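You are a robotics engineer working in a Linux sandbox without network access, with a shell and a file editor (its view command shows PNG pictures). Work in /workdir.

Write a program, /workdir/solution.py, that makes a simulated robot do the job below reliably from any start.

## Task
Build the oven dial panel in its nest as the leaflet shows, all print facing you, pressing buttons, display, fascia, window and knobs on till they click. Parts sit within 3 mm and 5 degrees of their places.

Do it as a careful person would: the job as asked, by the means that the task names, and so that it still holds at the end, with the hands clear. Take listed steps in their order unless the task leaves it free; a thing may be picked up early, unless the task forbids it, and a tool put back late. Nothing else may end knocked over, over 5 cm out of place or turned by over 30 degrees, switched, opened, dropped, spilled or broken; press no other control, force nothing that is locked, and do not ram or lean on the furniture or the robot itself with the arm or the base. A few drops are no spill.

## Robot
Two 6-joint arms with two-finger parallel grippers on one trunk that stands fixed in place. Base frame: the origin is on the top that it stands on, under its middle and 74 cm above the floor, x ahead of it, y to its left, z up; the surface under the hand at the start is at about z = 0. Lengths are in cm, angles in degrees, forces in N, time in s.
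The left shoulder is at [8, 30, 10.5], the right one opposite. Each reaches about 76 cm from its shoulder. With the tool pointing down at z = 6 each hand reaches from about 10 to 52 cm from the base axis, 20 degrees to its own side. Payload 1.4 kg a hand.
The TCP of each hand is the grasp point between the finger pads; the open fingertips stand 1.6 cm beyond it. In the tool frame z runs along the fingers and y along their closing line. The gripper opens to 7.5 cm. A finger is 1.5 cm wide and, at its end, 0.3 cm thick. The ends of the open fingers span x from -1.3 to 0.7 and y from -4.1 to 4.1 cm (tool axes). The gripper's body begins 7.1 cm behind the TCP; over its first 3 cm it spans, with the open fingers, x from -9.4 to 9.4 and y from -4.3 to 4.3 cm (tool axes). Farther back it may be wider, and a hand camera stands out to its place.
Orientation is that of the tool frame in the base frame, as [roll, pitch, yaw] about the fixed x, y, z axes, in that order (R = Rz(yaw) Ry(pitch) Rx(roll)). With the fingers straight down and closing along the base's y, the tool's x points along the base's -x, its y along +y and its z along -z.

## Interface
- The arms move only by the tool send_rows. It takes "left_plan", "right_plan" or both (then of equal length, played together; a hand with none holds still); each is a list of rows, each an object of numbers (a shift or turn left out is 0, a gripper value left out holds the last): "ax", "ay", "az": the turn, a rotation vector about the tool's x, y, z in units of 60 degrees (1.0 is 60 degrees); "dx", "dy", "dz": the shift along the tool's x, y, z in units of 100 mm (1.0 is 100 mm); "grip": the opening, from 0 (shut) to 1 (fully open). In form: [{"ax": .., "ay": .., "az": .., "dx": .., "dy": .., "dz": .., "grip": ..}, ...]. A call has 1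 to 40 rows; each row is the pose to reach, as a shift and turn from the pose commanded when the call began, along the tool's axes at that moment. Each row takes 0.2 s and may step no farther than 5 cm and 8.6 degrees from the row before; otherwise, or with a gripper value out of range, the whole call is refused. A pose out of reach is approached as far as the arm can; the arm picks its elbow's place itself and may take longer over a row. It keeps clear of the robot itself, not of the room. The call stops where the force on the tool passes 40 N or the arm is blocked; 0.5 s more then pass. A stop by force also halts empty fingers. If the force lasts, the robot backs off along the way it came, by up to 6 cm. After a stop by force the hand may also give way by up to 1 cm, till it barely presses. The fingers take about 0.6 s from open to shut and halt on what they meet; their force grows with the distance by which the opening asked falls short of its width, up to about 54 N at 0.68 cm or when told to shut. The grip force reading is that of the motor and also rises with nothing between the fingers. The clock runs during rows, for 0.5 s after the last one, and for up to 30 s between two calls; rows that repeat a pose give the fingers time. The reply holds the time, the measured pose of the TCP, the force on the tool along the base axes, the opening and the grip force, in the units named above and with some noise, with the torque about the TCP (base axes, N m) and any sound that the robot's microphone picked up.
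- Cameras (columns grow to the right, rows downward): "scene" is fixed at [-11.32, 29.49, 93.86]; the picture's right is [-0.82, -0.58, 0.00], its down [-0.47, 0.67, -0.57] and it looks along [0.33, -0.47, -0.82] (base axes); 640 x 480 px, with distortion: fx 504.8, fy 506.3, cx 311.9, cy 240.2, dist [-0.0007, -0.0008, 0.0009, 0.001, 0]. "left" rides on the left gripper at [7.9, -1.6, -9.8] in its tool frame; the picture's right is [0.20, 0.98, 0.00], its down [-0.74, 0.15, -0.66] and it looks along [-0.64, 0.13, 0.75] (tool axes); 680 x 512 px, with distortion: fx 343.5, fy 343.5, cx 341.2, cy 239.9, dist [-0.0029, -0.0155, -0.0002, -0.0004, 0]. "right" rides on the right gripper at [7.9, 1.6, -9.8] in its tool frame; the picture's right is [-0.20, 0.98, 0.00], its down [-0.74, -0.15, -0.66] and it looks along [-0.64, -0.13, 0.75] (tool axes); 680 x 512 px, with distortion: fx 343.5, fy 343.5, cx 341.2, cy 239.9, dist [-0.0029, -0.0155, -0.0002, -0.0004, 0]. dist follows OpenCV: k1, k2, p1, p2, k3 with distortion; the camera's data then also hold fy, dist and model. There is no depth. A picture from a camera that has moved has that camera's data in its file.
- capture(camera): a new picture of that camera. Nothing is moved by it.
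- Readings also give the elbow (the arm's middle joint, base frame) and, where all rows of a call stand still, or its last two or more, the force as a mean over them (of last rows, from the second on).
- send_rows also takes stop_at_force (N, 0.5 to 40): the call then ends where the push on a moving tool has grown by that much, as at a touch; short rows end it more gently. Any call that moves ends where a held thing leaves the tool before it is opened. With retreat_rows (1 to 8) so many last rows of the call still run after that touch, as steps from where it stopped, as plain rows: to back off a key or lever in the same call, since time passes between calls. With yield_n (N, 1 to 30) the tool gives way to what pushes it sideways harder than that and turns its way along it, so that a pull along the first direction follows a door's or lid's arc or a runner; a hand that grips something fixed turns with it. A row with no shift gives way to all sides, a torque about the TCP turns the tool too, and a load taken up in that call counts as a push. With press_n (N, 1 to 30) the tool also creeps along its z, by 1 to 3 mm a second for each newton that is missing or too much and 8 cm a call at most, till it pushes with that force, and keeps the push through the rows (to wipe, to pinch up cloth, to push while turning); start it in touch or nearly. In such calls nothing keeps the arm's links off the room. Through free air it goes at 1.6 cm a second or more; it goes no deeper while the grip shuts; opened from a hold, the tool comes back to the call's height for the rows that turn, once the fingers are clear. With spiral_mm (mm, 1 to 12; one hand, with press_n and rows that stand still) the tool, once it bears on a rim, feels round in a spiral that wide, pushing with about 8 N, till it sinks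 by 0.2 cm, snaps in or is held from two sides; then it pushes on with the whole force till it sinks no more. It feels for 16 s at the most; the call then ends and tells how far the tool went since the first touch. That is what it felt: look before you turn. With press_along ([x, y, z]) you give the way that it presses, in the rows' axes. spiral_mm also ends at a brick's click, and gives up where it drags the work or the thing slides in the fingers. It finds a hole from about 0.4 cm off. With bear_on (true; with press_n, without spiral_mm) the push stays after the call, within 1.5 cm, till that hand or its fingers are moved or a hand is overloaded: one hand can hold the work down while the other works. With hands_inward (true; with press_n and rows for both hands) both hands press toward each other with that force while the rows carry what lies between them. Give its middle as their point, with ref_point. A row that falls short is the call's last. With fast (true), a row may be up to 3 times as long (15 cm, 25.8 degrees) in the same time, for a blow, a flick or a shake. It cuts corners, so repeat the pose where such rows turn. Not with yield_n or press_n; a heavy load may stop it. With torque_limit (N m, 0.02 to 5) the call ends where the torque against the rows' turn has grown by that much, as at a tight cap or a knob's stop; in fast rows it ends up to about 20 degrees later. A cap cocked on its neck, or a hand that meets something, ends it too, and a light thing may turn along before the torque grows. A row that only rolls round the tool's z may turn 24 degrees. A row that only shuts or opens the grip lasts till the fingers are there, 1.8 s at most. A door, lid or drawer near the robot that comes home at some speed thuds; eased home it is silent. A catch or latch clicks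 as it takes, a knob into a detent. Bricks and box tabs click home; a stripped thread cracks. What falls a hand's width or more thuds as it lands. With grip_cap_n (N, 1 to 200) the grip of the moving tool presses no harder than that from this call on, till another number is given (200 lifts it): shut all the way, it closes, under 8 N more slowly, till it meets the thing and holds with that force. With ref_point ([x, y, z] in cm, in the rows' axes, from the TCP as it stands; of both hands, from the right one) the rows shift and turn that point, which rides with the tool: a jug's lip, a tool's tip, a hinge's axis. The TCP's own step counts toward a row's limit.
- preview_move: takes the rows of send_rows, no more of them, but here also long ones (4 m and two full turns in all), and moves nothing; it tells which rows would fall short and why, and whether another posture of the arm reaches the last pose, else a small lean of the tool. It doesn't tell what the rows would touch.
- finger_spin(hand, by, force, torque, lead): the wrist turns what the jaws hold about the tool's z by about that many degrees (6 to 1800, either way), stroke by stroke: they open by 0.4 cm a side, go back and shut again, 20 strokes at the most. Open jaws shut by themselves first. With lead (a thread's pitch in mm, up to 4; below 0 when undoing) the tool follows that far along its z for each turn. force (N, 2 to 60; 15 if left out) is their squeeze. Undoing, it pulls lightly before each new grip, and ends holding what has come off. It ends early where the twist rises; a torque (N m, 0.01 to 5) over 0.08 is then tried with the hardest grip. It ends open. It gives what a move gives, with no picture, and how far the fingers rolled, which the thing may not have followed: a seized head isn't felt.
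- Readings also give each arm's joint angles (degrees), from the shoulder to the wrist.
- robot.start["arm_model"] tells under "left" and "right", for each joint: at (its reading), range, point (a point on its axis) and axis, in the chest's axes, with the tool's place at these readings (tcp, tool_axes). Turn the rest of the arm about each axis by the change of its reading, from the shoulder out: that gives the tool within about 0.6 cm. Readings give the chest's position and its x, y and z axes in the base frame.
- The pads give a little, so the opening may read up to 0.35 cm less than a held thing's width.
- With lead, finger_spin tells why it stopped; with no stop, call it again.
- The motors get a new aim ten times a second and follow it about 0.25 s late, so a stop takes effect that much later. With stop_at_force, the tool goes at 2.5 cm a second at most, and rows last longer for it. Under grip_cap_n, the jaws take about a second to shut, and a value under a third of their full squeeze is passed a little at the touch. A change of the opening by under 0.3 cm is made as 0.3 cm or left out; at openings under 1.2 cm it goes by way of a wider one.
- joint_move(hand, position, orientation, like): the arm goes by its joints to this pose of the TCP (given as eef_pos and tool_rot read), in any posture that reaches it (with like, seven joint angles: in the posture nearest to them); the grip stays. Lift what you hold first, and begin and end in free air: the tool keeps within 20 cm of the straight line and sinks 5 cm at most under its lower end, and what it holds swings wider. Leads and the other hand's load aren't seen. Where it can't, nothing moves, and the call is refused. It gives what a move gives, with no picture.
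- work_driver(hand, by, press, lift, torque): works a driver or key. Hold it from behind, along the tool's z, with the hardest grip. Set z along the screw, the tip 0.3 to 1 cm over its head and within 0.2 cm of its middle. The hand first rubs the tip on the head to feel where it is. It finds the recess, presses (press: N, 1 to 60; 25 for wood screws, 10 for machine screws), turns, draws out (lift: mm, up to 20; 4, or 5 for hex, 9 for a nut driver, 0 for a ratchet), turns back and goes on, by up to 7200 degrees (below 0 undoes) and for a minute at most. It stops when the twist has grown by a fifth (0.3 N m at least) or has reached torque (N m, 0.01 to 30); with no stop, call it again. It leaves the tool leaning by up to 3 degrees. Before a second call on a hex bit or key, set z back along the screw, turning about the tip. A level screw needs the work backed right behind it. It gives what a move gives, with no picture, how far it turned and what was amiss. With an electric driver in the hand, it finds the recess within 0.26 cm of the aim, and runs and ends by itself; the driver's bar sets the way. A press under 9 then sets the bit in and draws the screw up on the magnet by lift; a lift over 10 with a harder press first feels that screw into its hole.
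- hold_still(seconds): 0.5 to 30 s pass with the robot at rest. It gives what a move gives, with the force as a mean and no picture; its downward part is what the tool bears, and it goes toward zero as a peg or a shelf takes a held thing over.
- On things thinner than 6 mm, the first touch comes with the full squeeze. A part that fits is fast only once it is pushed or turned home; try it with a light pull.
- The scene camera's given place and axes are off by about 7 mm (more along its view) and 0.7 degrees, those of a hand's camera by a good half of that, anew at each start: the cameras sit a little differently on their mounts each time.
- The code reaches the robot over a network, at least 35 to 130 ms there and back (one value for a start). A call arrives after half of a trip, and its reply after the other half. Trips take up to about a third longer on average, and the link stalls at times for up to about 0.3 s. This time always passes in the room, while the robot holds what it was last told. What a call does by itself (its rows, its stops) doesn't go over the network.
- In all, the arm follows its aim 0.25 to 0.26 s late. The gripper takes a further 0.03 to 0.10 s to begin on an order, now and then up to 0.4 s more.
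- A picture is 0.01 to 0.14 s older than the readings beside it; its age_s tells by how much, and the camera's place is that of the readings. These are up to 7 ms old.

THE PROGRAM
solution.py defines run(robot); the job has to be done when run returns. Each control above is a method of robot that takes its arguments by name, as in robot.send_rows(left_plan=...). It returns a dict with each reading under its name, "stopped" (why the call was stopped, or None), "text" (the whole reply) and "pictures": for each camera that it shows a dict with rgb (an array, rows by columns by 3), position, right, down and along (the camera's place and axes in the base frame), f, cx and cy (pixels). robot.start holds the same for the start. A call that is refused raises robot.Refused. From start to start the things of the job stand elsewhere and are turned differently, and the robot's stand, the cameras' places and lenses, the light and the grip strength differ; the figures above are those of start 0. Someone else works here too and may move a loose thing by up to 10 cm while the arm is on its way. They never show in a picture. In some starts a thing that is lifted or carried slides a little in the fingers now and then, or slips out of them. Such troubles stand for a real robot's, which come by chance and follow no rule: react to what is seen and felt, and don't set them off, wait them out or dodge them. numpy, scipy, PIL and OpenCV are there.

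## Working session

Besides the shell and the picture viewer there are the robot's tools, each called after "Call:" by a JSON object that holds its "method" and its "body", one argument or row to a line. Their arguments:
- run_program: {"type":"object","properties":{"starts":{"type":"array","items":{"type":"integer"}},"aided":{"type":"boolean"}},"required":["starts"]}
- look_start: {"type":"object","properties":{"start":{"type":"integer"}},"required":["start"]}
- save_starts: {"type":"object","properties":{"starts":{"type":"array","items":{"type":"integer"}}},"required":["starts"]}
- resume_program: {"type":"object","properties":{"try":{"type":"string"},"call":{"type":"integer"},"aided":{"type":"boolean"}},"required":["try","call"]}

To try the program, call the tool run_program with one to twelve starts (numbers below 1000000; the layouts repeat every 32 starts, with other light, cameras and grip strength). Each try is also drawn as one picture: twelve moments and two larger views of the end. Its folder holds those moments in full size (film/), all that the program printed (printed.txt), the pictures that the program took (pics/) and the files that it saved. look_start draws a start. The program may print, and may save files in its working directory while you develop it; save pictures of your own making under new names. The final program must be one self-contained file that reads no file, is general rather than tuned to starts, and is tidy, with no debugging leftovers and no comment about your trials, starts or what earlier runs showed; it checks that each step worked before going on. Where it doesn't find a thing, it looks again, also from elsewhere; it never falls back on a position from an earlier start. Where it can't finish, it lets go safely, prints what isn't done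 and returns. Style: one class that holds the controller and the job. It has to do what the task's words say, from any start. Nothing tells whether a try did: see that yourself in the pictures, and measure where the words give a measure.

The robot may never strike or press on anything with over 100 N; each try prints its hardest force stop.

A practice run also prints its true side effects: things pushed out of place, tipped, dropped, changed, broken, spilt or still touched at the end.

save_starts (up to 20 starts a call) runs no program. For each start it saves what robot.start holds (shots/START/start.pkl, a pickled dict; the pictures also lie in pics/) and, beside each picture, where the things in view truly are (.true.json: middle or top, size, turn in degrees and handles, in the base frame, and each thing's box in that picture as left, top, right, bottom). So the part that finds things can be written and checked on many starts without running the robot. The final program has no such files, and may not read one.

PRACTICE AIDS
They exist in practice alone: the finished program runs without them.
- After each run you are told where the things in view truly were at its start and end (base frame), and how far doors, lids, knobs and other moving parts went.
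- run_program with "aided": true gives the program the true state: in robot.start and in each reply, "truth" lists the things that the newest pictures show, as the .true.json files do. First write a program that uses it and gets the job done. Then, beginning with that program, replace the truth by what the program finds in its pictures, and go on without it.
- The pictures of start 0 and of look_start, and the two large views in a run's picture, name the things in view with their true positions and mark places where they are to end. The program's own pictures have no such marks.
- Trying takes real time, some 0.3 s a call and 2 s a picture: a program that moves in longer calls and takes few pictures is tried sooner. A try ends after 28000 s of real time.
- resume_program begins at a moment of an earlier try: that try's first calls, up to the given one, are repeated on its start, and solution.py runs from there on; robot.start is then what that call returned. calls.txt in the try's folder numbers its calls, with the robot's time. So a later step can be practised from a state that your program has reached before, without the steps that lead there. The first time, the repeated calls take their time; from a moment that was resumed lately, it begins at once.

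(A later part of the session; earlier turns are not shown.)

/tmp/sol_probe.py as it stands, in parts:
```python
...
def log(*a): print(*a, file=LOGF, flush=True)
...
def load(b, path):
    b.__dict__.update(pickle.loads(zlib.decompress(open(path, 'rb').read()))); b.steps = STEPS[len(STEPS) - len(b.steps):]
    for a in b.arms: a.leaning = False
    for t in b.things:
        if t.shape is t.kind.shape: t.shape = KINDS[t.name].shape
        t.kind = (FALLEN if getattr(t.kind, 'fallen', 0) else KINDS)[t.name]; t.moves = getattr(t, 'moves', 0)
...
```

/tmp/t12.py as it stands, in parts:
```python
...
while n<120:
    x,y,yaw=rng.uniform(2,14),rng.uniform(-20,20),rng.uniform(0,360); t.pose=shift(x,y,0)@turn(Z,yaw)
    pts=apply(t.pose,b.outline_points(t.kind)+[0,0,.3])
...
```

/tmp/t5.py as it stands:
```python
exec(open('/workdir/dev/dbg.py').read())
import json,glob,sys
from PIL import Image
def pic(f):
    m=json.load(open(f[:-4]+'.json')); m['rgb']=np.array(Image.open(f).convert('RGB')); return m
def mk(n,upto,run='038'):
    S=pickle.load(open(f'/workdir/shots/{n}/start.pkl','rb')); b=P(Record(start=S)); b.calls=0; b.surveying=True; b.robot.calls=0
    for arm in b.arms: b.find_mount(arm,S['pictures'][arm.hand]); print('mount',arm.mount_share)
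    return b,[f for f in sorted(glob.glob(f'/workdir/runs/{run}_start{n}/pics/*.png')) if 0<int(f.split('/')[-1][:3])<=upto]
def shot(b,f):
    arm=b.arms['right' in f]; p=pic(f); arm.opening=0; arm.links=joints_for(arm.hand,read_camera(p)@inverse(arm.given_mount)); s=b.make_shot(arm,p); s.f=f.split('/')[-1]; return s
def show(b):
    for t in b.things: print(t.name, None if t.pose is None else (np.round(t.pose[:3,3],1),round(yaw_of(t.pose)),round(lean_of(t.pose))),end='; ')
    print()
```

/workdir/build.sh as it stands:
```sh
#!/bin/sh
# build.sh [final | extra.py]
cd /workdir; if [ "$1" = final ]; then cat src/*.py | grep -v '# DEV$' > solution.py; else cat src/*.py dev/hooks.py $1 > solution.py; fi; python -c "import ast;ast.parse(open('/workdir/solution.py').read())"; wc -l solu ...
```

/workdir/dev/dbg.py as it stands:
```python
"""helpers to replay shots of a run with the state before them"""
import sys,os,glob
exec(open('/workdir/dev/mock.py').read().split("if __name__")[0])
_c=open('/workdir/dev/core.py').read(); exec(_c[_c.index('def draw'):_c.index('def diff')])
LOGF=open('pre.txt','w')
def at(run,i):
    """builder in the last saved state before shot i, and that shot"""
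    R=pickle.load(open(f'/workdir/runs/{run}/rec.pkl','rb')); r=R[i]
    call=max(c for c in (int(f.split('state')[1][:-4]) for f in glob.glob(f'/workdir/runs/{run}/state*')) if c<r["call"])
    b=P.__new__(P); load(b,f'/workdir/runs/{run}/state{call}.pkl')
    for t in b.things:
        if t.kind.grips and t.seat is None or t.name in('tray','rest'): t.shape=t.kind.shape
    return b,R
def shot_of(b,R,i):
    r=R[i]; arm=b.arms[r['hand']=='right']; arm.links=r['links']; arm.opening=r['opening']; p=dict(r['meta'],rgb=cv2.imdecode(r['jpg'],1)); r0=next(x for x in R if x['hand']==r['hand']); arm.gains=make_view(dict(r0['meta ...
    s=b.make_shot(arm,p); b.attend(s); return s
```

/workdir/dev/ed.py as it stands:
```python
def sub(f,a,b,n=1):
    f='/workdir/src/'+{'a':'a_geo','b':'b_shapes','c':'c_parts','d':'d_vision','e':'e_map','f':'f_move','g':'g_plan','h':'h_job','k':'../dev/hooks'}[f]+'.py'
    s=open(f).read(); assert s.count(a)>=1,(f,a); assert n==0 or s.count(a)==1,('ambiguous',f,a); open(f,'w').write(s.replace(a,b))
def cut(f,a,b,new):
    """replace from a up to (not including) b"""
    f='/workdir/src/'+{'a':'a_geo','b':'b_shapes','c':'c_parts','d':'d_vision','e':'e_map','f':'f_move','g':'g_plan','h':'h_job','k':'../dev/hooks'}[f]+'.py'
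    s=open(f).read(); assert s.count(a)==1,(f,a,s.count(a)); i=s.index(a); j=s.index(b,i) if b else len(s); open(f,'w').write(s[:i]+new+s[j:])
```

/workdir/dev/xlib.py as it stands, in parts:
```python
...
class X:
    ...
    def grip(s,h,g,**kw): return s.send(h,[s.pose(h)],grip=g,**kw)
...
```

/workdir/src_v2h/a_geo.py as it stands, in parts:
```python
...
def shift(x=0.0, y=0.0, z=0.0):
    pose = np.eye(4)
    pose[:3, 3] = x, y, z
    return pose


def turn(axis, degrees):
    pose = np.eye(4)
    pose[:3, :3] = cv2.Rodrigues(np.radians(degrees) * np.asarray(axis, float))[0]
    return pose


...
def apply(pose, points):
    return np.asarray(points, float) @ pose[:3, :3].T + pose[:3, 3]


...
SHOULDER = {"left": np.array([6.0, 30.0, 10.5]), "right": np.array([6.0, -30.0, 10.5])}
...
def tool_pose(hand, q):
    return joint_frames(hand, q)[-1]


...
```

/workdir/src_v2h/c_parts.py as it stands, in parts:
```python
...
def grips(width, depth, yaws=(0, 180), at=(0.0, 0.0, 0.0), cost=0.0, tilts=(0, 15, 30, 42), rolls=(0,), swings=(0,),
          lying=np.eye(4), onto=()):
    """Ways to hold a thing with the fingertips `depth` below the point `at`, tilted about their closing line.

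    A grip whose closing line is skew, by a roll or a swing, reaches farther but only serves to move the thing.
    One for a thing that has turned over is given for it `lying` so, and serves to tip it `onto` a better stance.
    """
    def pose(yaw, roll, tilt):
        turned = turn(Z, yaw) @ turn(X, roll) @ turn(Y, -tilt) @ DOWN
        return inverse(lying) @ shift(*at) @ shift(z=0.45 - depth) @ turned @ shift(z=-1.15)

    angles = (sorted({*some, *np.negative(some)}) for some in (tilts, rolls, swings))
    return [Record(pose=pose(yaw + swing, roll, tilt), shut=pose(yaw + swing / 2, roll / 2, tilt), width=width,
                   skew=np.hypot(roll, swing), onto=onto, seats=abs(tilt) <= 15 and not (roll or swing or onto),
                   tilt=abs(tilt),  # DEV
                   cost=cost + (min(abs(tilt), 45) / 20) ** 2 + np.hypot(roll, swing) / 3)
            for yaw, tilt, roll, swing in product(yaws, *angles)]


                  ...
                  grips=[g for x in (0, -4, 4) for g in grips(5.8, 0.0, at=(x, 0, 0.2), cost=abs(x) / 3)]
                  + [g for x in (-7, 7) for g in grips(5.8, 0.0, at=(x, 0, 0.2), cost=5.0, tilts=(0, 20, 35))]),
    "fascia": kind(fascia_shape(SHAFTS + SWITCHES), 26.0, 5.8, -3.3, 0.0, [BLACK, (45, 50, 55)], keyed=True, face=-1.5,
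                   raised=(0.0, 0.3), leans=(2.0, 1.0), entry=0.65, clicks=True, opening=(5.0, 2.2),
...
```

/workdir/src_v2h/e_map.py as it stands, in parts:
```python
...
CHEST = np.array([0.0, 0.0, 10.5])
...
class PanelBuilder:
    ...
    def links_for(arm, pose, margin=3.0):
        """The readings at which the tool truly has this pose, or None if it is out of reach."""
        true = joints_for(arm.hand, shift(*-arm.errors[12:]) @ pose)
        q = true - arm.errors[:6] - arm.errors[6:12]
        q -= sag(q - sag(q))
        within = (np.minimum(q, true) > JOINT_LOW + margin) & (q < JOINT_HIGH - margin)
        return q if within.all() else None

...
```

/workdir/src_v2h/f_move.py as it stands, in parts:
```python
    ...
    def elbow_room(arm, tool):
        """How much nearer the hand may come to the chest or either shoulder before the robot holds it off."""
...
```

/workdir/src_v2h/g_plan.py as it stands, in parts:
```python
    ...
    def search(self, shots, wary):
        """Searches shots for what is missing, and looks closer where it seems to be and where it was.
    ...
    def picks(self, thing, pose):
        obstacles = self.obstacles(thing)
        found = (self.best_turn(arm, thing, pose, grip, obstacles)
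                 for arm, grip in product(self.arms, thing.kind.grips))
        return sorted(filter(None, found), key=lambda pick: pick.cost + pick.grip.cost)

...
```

```bash
cd /workdir; for d in $(ls -d runs/04[1-9]_start160 runs/04[1-9]_start181); do echo == $d; grep -vE "stage|settle|#[0-9]+ (nest|held)" $d/log.txt | cut -c1-170 | sed -n '/take\|HITCH\|SEATED\|down\|seat \|accept plate/p' | head -30; done
```

```text
== runs/041_start160
  take plate [14.67  2.65 -0.01] right tilt 15 w 5.8  cost 0.2 q [83. 40. 79. 73. -8. 22.] call 56
      #24 accept plate s0.74 n170 [15.04  2.71  0.02] yaw -72.8 lean 0.0 
    taken: w 5.74 off [-0.01  0.    0.01  0.    0.26 -0.  ]
  set down at [9.  4.7 0. ] -83 lean 0 q [89. 44. 70. 79. -4.  7.]
      #27 accept plate s0.68 n157 [9.09 5.02 0.01] yaw -83.0 lean 0.0 
  take plate [9.09 5.02 0.01] right tilt 0 w 5.8  cost 1.9 q [88. 29. 90. 58. -1.  8.] call 75
      #28 accept plate s0.71 n159 [9.11 5.14 0.01] yaw -83.2 lean 0.0 
    taken: w 5.74 off [-0.05  0.    0.04 -0.   -0.1   0.  ]
  seat plate q [ 33.   0. 126.  51.  -1.  56.] call 82
      #33 at seat plate s0.74 n163
    SEATED plate [-0.03  0.02 -0.13 -0.74  0.13 -0.08]
== runs/041_start181
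  take plate [14.2  -4.33 -0.03] left tilt 20 w 5.8  cost 0.4 q [-80.  26.  95.  35.  -4. -11.] call 62
      #27 accept plate s0.62 n78 [14.72 -4.59  0.01] yaw -94.4 lean 0.0 
    taken: w 5.70 off [ 0.09  0.   -0.06  0.   -0.19  0.  ]
  set down at [8.2 0.  0. ] -88 lean 0 q [-88.  15. 111.  31.   0.   2.]
      #30 accept plate s0.61 n82 [8.24 0.   0.  ] yaw -88.1 lean 0.0 
  take plate [8.24 0.   0.  ] right tilt 35 w 5.8  cost 2.6 q [ 79. -30. 157.  19.   9.  12.] call 85
      #31 accept plate s0.74 n238 [ 8.22 -0.04  0.02] yaw -87.8 lean 0.0 
HITCH the arm met something: right hand out of reach, approached as far as the arm can call 93 shot 33 in build>advance>take>glide>steer>send
  take plate [ 7.61  0.14 -0.02] right tilt 35 w 5.8  cost 14.4 q [ 81. -29. 156.  19.   7.  10.] call 158
      #59 accept plate s0.71 n226 [ 8.16 -0.02  0.02] yaw -87.6 lean 0.0 
HITCH the arm met something: right hand out of reach, approached as far as the arm can call 164 shot 61 in build>advance>take>glide>steer>send
HITCH there is no way to take the plate call 231 shot 88 in build>advance
  take plate [ 7.62  0.14 -0.02] right tilt 35 w 5.8  cost 24.4 q [ 81. -30. 156.  19.   8.  10.] call 297
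      #117 accept plate s0.75 n238 [8.24 0.02 0.02] yaw -87.8 lean 0.0 
HITCH the arm met something: right hand out of reach, approached as far as the arm can call 303 shot 119 in build>advance>take>glide>steer>send
    if len([n for n in NOTES if n.startswith('H:')]) >= MAX_HITCHES: raise RuntimeError('hitches')
```

```bash
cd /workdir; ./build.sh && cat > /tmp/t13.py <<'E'
exec(open('/tmp/t5.py').read())
import re
S=pickle.load(open('/workdir/shots/160/start.pkl','rb')); b=P(Record(start=S)); arm=b.arms[1]; rows=[]
def row(q,tag):
    T=tool_pose('right',q); c=apply(T,[7.9,0,-9.8])-SHOULDER['right']*[1,1,0]
    return (round(np.hypot(*c[:2]),1),round(c[2],1),q.astype(int).tolist(),tag)
print(SHOULDER)
for f in glob.glob('/workdir/runs/0[234]*/log.txt'):
    L=open(f).read().splitlines()
    for i,l in enumerate(L):
        m=re.search(r' q \[([-0-9. ]+)\]',l)
        if m:
            nxt=next((x for x in L[i+1:] if re.search(r'HITCH|taken:|SEATED| q \[',x)),'')
            rows.append(row(np.array(m[1].split(),float),f.split('/')[-2]+(' REFUSED' if 'hand out of reach' in nxt else '')))
rows.append(row(np.array([-80,-42,165,17,-2,-4.]),'160 REFUSED'))
for r in sorted(rows)[:16]: print(r)
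E
cd dev; export OMP_NUM_THREADS=1 OPENBLAS_NUM_THREADS=1; python /tmp/t13.py; grep -n "def elbow_room" -B2 -A12 ../src/f_move.py; grep -n "def advance" -A26 ../src/h_job.py
```

```text
1982 solution.py
{'left': array([ 6. , 30. , 10.5]), 'right': array([  6. , -30. ,  10.5])}
(np.float64(7.9), np.float64(3.0), [-80, -42, 165, 17, -2, -4], '160 REFUSED')
(np.float64(8.1), np.float64(12.2), [18, -12, 138, 52, 2, -3], '023_start15')
(np.float64(8.9), np.float64(14.7), [-2, 1, 131, 64, 1, 1], '035_start135')
(np.float64(9.0), np.float64(12.6), [-59, -7, 135, 54, 0, 3], '029_start113')
(np.float64(9.0), np.float64(12.7), [-58, -8, 135, 54, 0, 2], '029_start113')
(np.float64(9.0), np.float64(12.7), [-58, -8, 135, 54, 0, 3], '020_start81')
(np.float64(9.0), np.float64(12.7), [-57, -8, 135, 54, 0, 2], '035_start145')
(np.float64(9.0), np.float64(13.1), [-29, -6, 134, 56, 1, -2], '029_start115')
(np.float64(9.0), np.float64(13.2), [-29, -7, 134, 56, 1, -2], '020_start83')
(np.float64(9.0), np.float64(13.2), [-29, -7, 134, 56, 1, -2], '035_start147')
(np.float64(9.0), np.float64(14.5), [-2, 2, 131, 64, 1, 1], '034_start135')
(np.float64(9.1), np.float64(10.9), [-54, -15, 143, 51, -3, -27], '024_start90')
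(np.float64(9.2), np.float64(14.3), [-2, 2, 131, 63, 0, 1], '028_start103')
(np.float64(9.3), np.float64(11.9), [-53, -12, 137, 50, 0, 8], '034_start138')
(np.float64(9.3), np.float64(12.0), [-53, -12, 137, 50, -1, 8], '023_start10')
(np.float64(9.4), np.float64(14.7), [14, 2, 130, 64, 1, 1], '034_start135')
170-
171-    @staticmethod
172:    def elbow_room(arm, tool):
173-        """How much nearer the hand may come to the chest or either shoulder before the robot holds it off."""
174-        gaps = [np.linalg.norm(apply(tool, point) - CHEST) - radius
175-                for point, radius in (((-4.4, 0, -10), 10.7), (arm.given_mount[:3, 3], 7.7))]
176-        for hand, shoulder in SHOULDER.items():
177-            point, radius, top = ((0, 0, -8), 12.6, 16) if hand == arm.hand else ((-4.4, 0, -10), 17.0, 45)
178-            x, y, z = apply(tool, point) - [*shoulder[:2], top]
179-            gaps.append(np.linalg.norm([x, y, max(z, 0)]) - radius)
180-        return min(gaps)
181-
182-    def raised(self, arm, links, height, up=Z):
183-        """A posture with the tool higher; where that is out of reach, drawn in or less high."""
184-        pose = self.tool(arm, links)
210:    def advance(self):
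211-        """Takes one part, and seats it or sets it down in a better place."""
212-        step = self.steps[0]
213-        parts = [thing for thing in self.loose() if thing.name == step.name]
214-        if not parts:
215-            missing = [thing for thing in self.things if thing.name == step.name and thing.pose is None]
216-            raise self.mishap(missing[0], "the %s wasn't found")
217-        way = self.plan(step, parts)
218-        if way is None:  # from afar it may have seemed to lie worse than it does
219-            shot = self.look_closer(parts[0].pose[:3, 3], (16, 11))
220-            if shot:
221-                self.examine(shot.arm, parts[0])
222-            way = self.plan(step, parts)
223-        if way is None:
224-            raise Hitch("there is no way to take the %s" % step.name)
225-        if self.take(way.thing, way.pick):
226-            if way.seats:
227-                self.seat(way.pick.arm, step, way.place.turn)
228-            else:
229-                self.set_down(way.pick.arm, way.place.pose @ way.place.turn)
230-
231-    def withdraw(self, arm):
232-        """Lifts a hand clear, sets down what it holds, and parks it."""
233-        if not arm.held and arm.grip == 0 and arm.opening > 0.3:
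234-            self.set_fingers(arm, arm.opening + 1.0)
235-        if self.tool(arm)[2, 3] < 11:
236-            self.rise(arm, 5.0)
```

```bash
cd /workdir/dev && export OMP_NUM_THREADS=1 OPENBLAS_NUM_THREADS=1; sed -i 's/return (round(np.hypot(\*c\[:2\]),1),round(c\[2\],1),/return (float(round(np.linalg.norm(c-[0,0,2]),1)),float(round(c[2],1)),/; s/\[:16\]/[:12]/' /tmp/t13.py; python /tmp/t13.py; cat > /tmp/e1.py <<'E'
from ed import *
sub('f','''        """How much nearer the hand may come to the chest or either shoulder before the robot holds it off."""
        gaps = [np.linalg.norm(apply(tool, point) - CHEST) - radius
                for point, radius in (((-4.4, 0, -10), 10.7), (arm.given_mount[:3, 3], 7.7))]
''','''        """How much nearer the hand may come to the robot's own body before the robot holds it off."""
        body, camera = apply(tool, [(-4.4, 0, -10), arm.given_mount[:3, 3]])
        limits = (body, CHEST, 10.2), (camera, CHEST, 7.2), (camera, (*SHOULDER[arm.hand][:2], 2), 11.6)
        gaps = [np.linalg.norm(point - middle) - radius for point, middle, radius in limits]
''')
E
python - <<E
exec(open('/tmp/e1.py').read())
E
cd ..; ./build.sh; cd dev; cat > /tmp/t14.py <<'E'
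exec(open('/tmp/t5.py').read())
b,F=mk(160,28); shots=[shot(b,f) for f in F]; b.look_closer=lambda p,backs:None
b.search(shots,True); t=b.named['plate']
for x,y,yaw in ((9,4.7,-83),(8.2,0,-88),(7.6,0.1,-88)):
    t.pose=shift(x,y,0)@turn(Z,yaw); print(x,y)
    for p in b.picks(t,t.pose)[:4]:
        T=p.pose@p.turn@p.grip.pose; q=b.links_for(p.arm,T); print(' ',p.arm.hand,'%.1f %.1f'%(p.cost,p.grip.cost),np.round(T[:3,3],1),'z',np.round(T[:3,2],2),np.round(q),'room %.1f'%b.elbow_room(p.arm,T))
E
python /tmp/t14.py
```

```text
{'left': array([ 6. , 30. , 10.5]), 'right': array([  6. , -30. ,  10.5])}
(8.0, 3.0, [-80, -42, 165, 17, -2, -4], '160 REFUSED')
(10.6, 4.6, [79, -30, 157, 19, 9, 12], '041_start181 REFUSED')
(10.9, 4.9, [81, -29, 156, 19, 7, 10], '041_start181 REFUSED')
(11.0, 5.0, [81, -30, 156, 19, 8, 10], '041_start181 REFUSED')
(12.8, 10.9, [-54, -15, 143, 51, -3, -27], '024_start90')
(13.0, 12.2, [18, -12, 138, 52, 2, -3], '023_start15')
(13.1, 11.1, [-54, -14, 142, 51, -3, -27], '031_start122')
(13.5, 8.8, [-31, -28, 149, 49, -15, -51], '024_start90')
(13.6, 11.9, [-53, -12, 137, 50, 0, 8], '034_start138')
(13.6, 12.0, [-53, -12, 137, 50, -1, 8], '023_start10')
(13.8, 12.0, [-56, -11, 136, 50, 0, -4], '020_start74')
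(13.9, 12.6, [-59, -7, 135, 54, 0, 3], '029_start113')
1983 solution.py
mount 0.8455495054991417
mount 0.8475846074884499
9 4.7
  right 0.8 0.6 [9.  5.  1.8] z [ 0.03 -0.26 -0.97] [89. 45. 70. 78. -4.  7.] room 1.3
  right 1.2 1.3 [8.5 8.7 1.8] z [-0.  0. -1.] [89. 38. 77. 63. -2.  7.] room 0.1
  right 0.7 1.9 [8.5 8.4 1.8] z [-0.03  0.26 -0.97] [88. 24. 99. 41.  0.  8.] room 1.3
  right 1.8 3.6 [8.6 8.1 1.6] z [-0.06  0.5  -0.87] [ 87.  13. 118.  18.   3.   8.] room 1.1
8.2 0
7.6 0.1
```

```bash
cd /workdir/dev && export OMP_NUM_THREADS=1 OPENBLAS_NUM_THREADS=1; cat > /tmp/e1.py <<'E'
from ed import *
sub('c','''                  + [g for x in (-7, 7) for g in grips(5.8, 0.0, at=(x, 0, 0.2), cost=5.0, tilts=(0, 20, 35))]),
''','''                  + [g for x in (-7, 7, -10, 10) for g in grips(5.8, 0.0, at=(x, 0, 0.2), cost=abs(x) - 2,
                                                                tilts=(0, 20, 35))]),
''')
E
python - <<E
exec(open('/tmp/e1.py').read())
E
cd ..; ./build.sh; cd dev; (python /tmp/t14.py > /tmp/o14 2>&1 & sed -i 's/n<120/n<70/; s/uniform(2,14)/uniform(3,10)/; s/>7: bad/>11: bad/' /tmp/t12.py; python /tmp/t12.py | tail -1; wait); cat /tmp/o14
```

```text
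1984 solution.py
3 [(6.9, 5, 112, 13), (7.8, -3, 88, []), (6.7, 6, 109, 13)]
mount 0.8455495054991417
mount 0.8475846074884499
9 4.7
  right 0.8 0.6 [9.  5.  1.8] z [ 0.03 -0.26 -0.97] [89. 45. 70. 78. -4.  7.] room 1.3
  right 1.2 1.3 [8.5 8.7 1.8] z [-0.  0. -1.] [89. 38. 77. 63. -2.  7.] room 0.1
  right 0.7 1.9 [8.5 8.4 1.8] z [-0.03  0.26 -0.97] [88. 24. 99. 41.  0.  8.] room 1.3
  right 1.8 3.6 [8.6 8.1 1.6] z [-0.06  0.5  -0.87] [ 87.  13. 118.  18.   3.   8.] room 1.1
8.2 0
  right 3.1 11.1 [7.9 9.3 1.6] z [-0.02  0.57 -0.82] [ 88.  12. 121.  10.   0.   2.] room 0.7
7.6 0.1
```

```bash
cd /workdir/dev && cat > /tmp/e1.py <<'E'
from ed import *
sub('c','''    A grip whose closing line is skew, by a roll or a swing, reaches farther but only serves to move the thing.
''','''    A costly grip, or one whose closing line is skew by a roll or a swing, only serves to move the thing.
''')
sub('c','''                   skew=np.hypot(roll, swing), onto=onto, seats=abs(tilt) <= 15 and not (roll or swing or onto),
''','''                   skew=np.hypot(roll, swing), onto=onto,
                   seats=abs(tilt) <= 15 and cost < 5 and not (roll or swing or onto),
''')
E
python - <<E
exec(open('/tmp/e1.py').read())
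E
cd ..; grep -n "cost=" src/c_parts.py | cut -c1-150; ./build.sh; cd dev; export OMP_NUM_THREADS=1 OPENBLAS_NUM_THREADS=1; (timeout 100 python mock.py $(cat /tmp/states | tr ' ' '\n' | sed -n 1p) 2>&1 | tail -4 | cut -c1-200 & timeout 100 python mock.py $(cat /tmp/states | tr ' ' '\n' | sed -n 4p) 2>&1 | tail -4 | cut -c1-200; wait); cd ..; ./build.sh final; python dev/unused.py; awk 'length>120' src/*.py; grep -c "DEV" solution.py; rm -rf src_v2h; cp -r src src_v2h; cp solution.py final_v2h.py.txt
```

```text
123:def grips(width, depth, yaws=(0, 180), at=(0.0, 0.0, 0.0), cost=0.0, tilts=(0, 15, 30, 42), rolls=(0,), swings=(0,),
139:                   cost=cost + (min(abs(tilt), 45) / 20) ** 2 + np.hypot(roll, swing) / 3)
177:    by_wall = [grips(0.2, 1.6, at=(x, y, 3.3), cost=5.0, tilts=(0, 20), lying=stances(180)[0], onto=stances(97, -97))
193:                  grips=[g for x in (0, -4, 4) for g in grips(5.8, 0.0, at=(x, 0, 0.2), cost=abs(x) / 3)]
194:                  + [g for x in (-7, 7, -10, 10) for g in grips(5.8, 0.0, at=(x, 0, 0.2), cost=abs(x) - 2,
200:                   grips=[g for x in (0, -4, 4) for g in grips(5.8, 1.9, at=(x, 0, 0), cost=abs(x) / 2)]
207:                   grips=grips(3.0, 0.45) + grips(5.8, 0.45, (90, 270), cost=1.0)),
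214:                    + grips(5.0, 0.7, (90, 270), cost=0.5, tilts=(0, 15, 30, 42, 48, 53, 57, 62, 72),
1985 solution.py
100 calls 486 t 14 [] relays ['yellow', 'display', 'display', 'fascia', 'knob'] max cost 1.3
103 calls 488 t 14 [] relays ['display', 'board', 'yellow', 'fascia', 'knob'] max cost 1.9
1860 solution.py
once: ['SimpleNamespace', 'numpy', 'full_matrices', 'borderType', '__init__', 'initial', 'orientation', 'like', 'rcond', 'run']
fields never read: set() set()
long []
0
```

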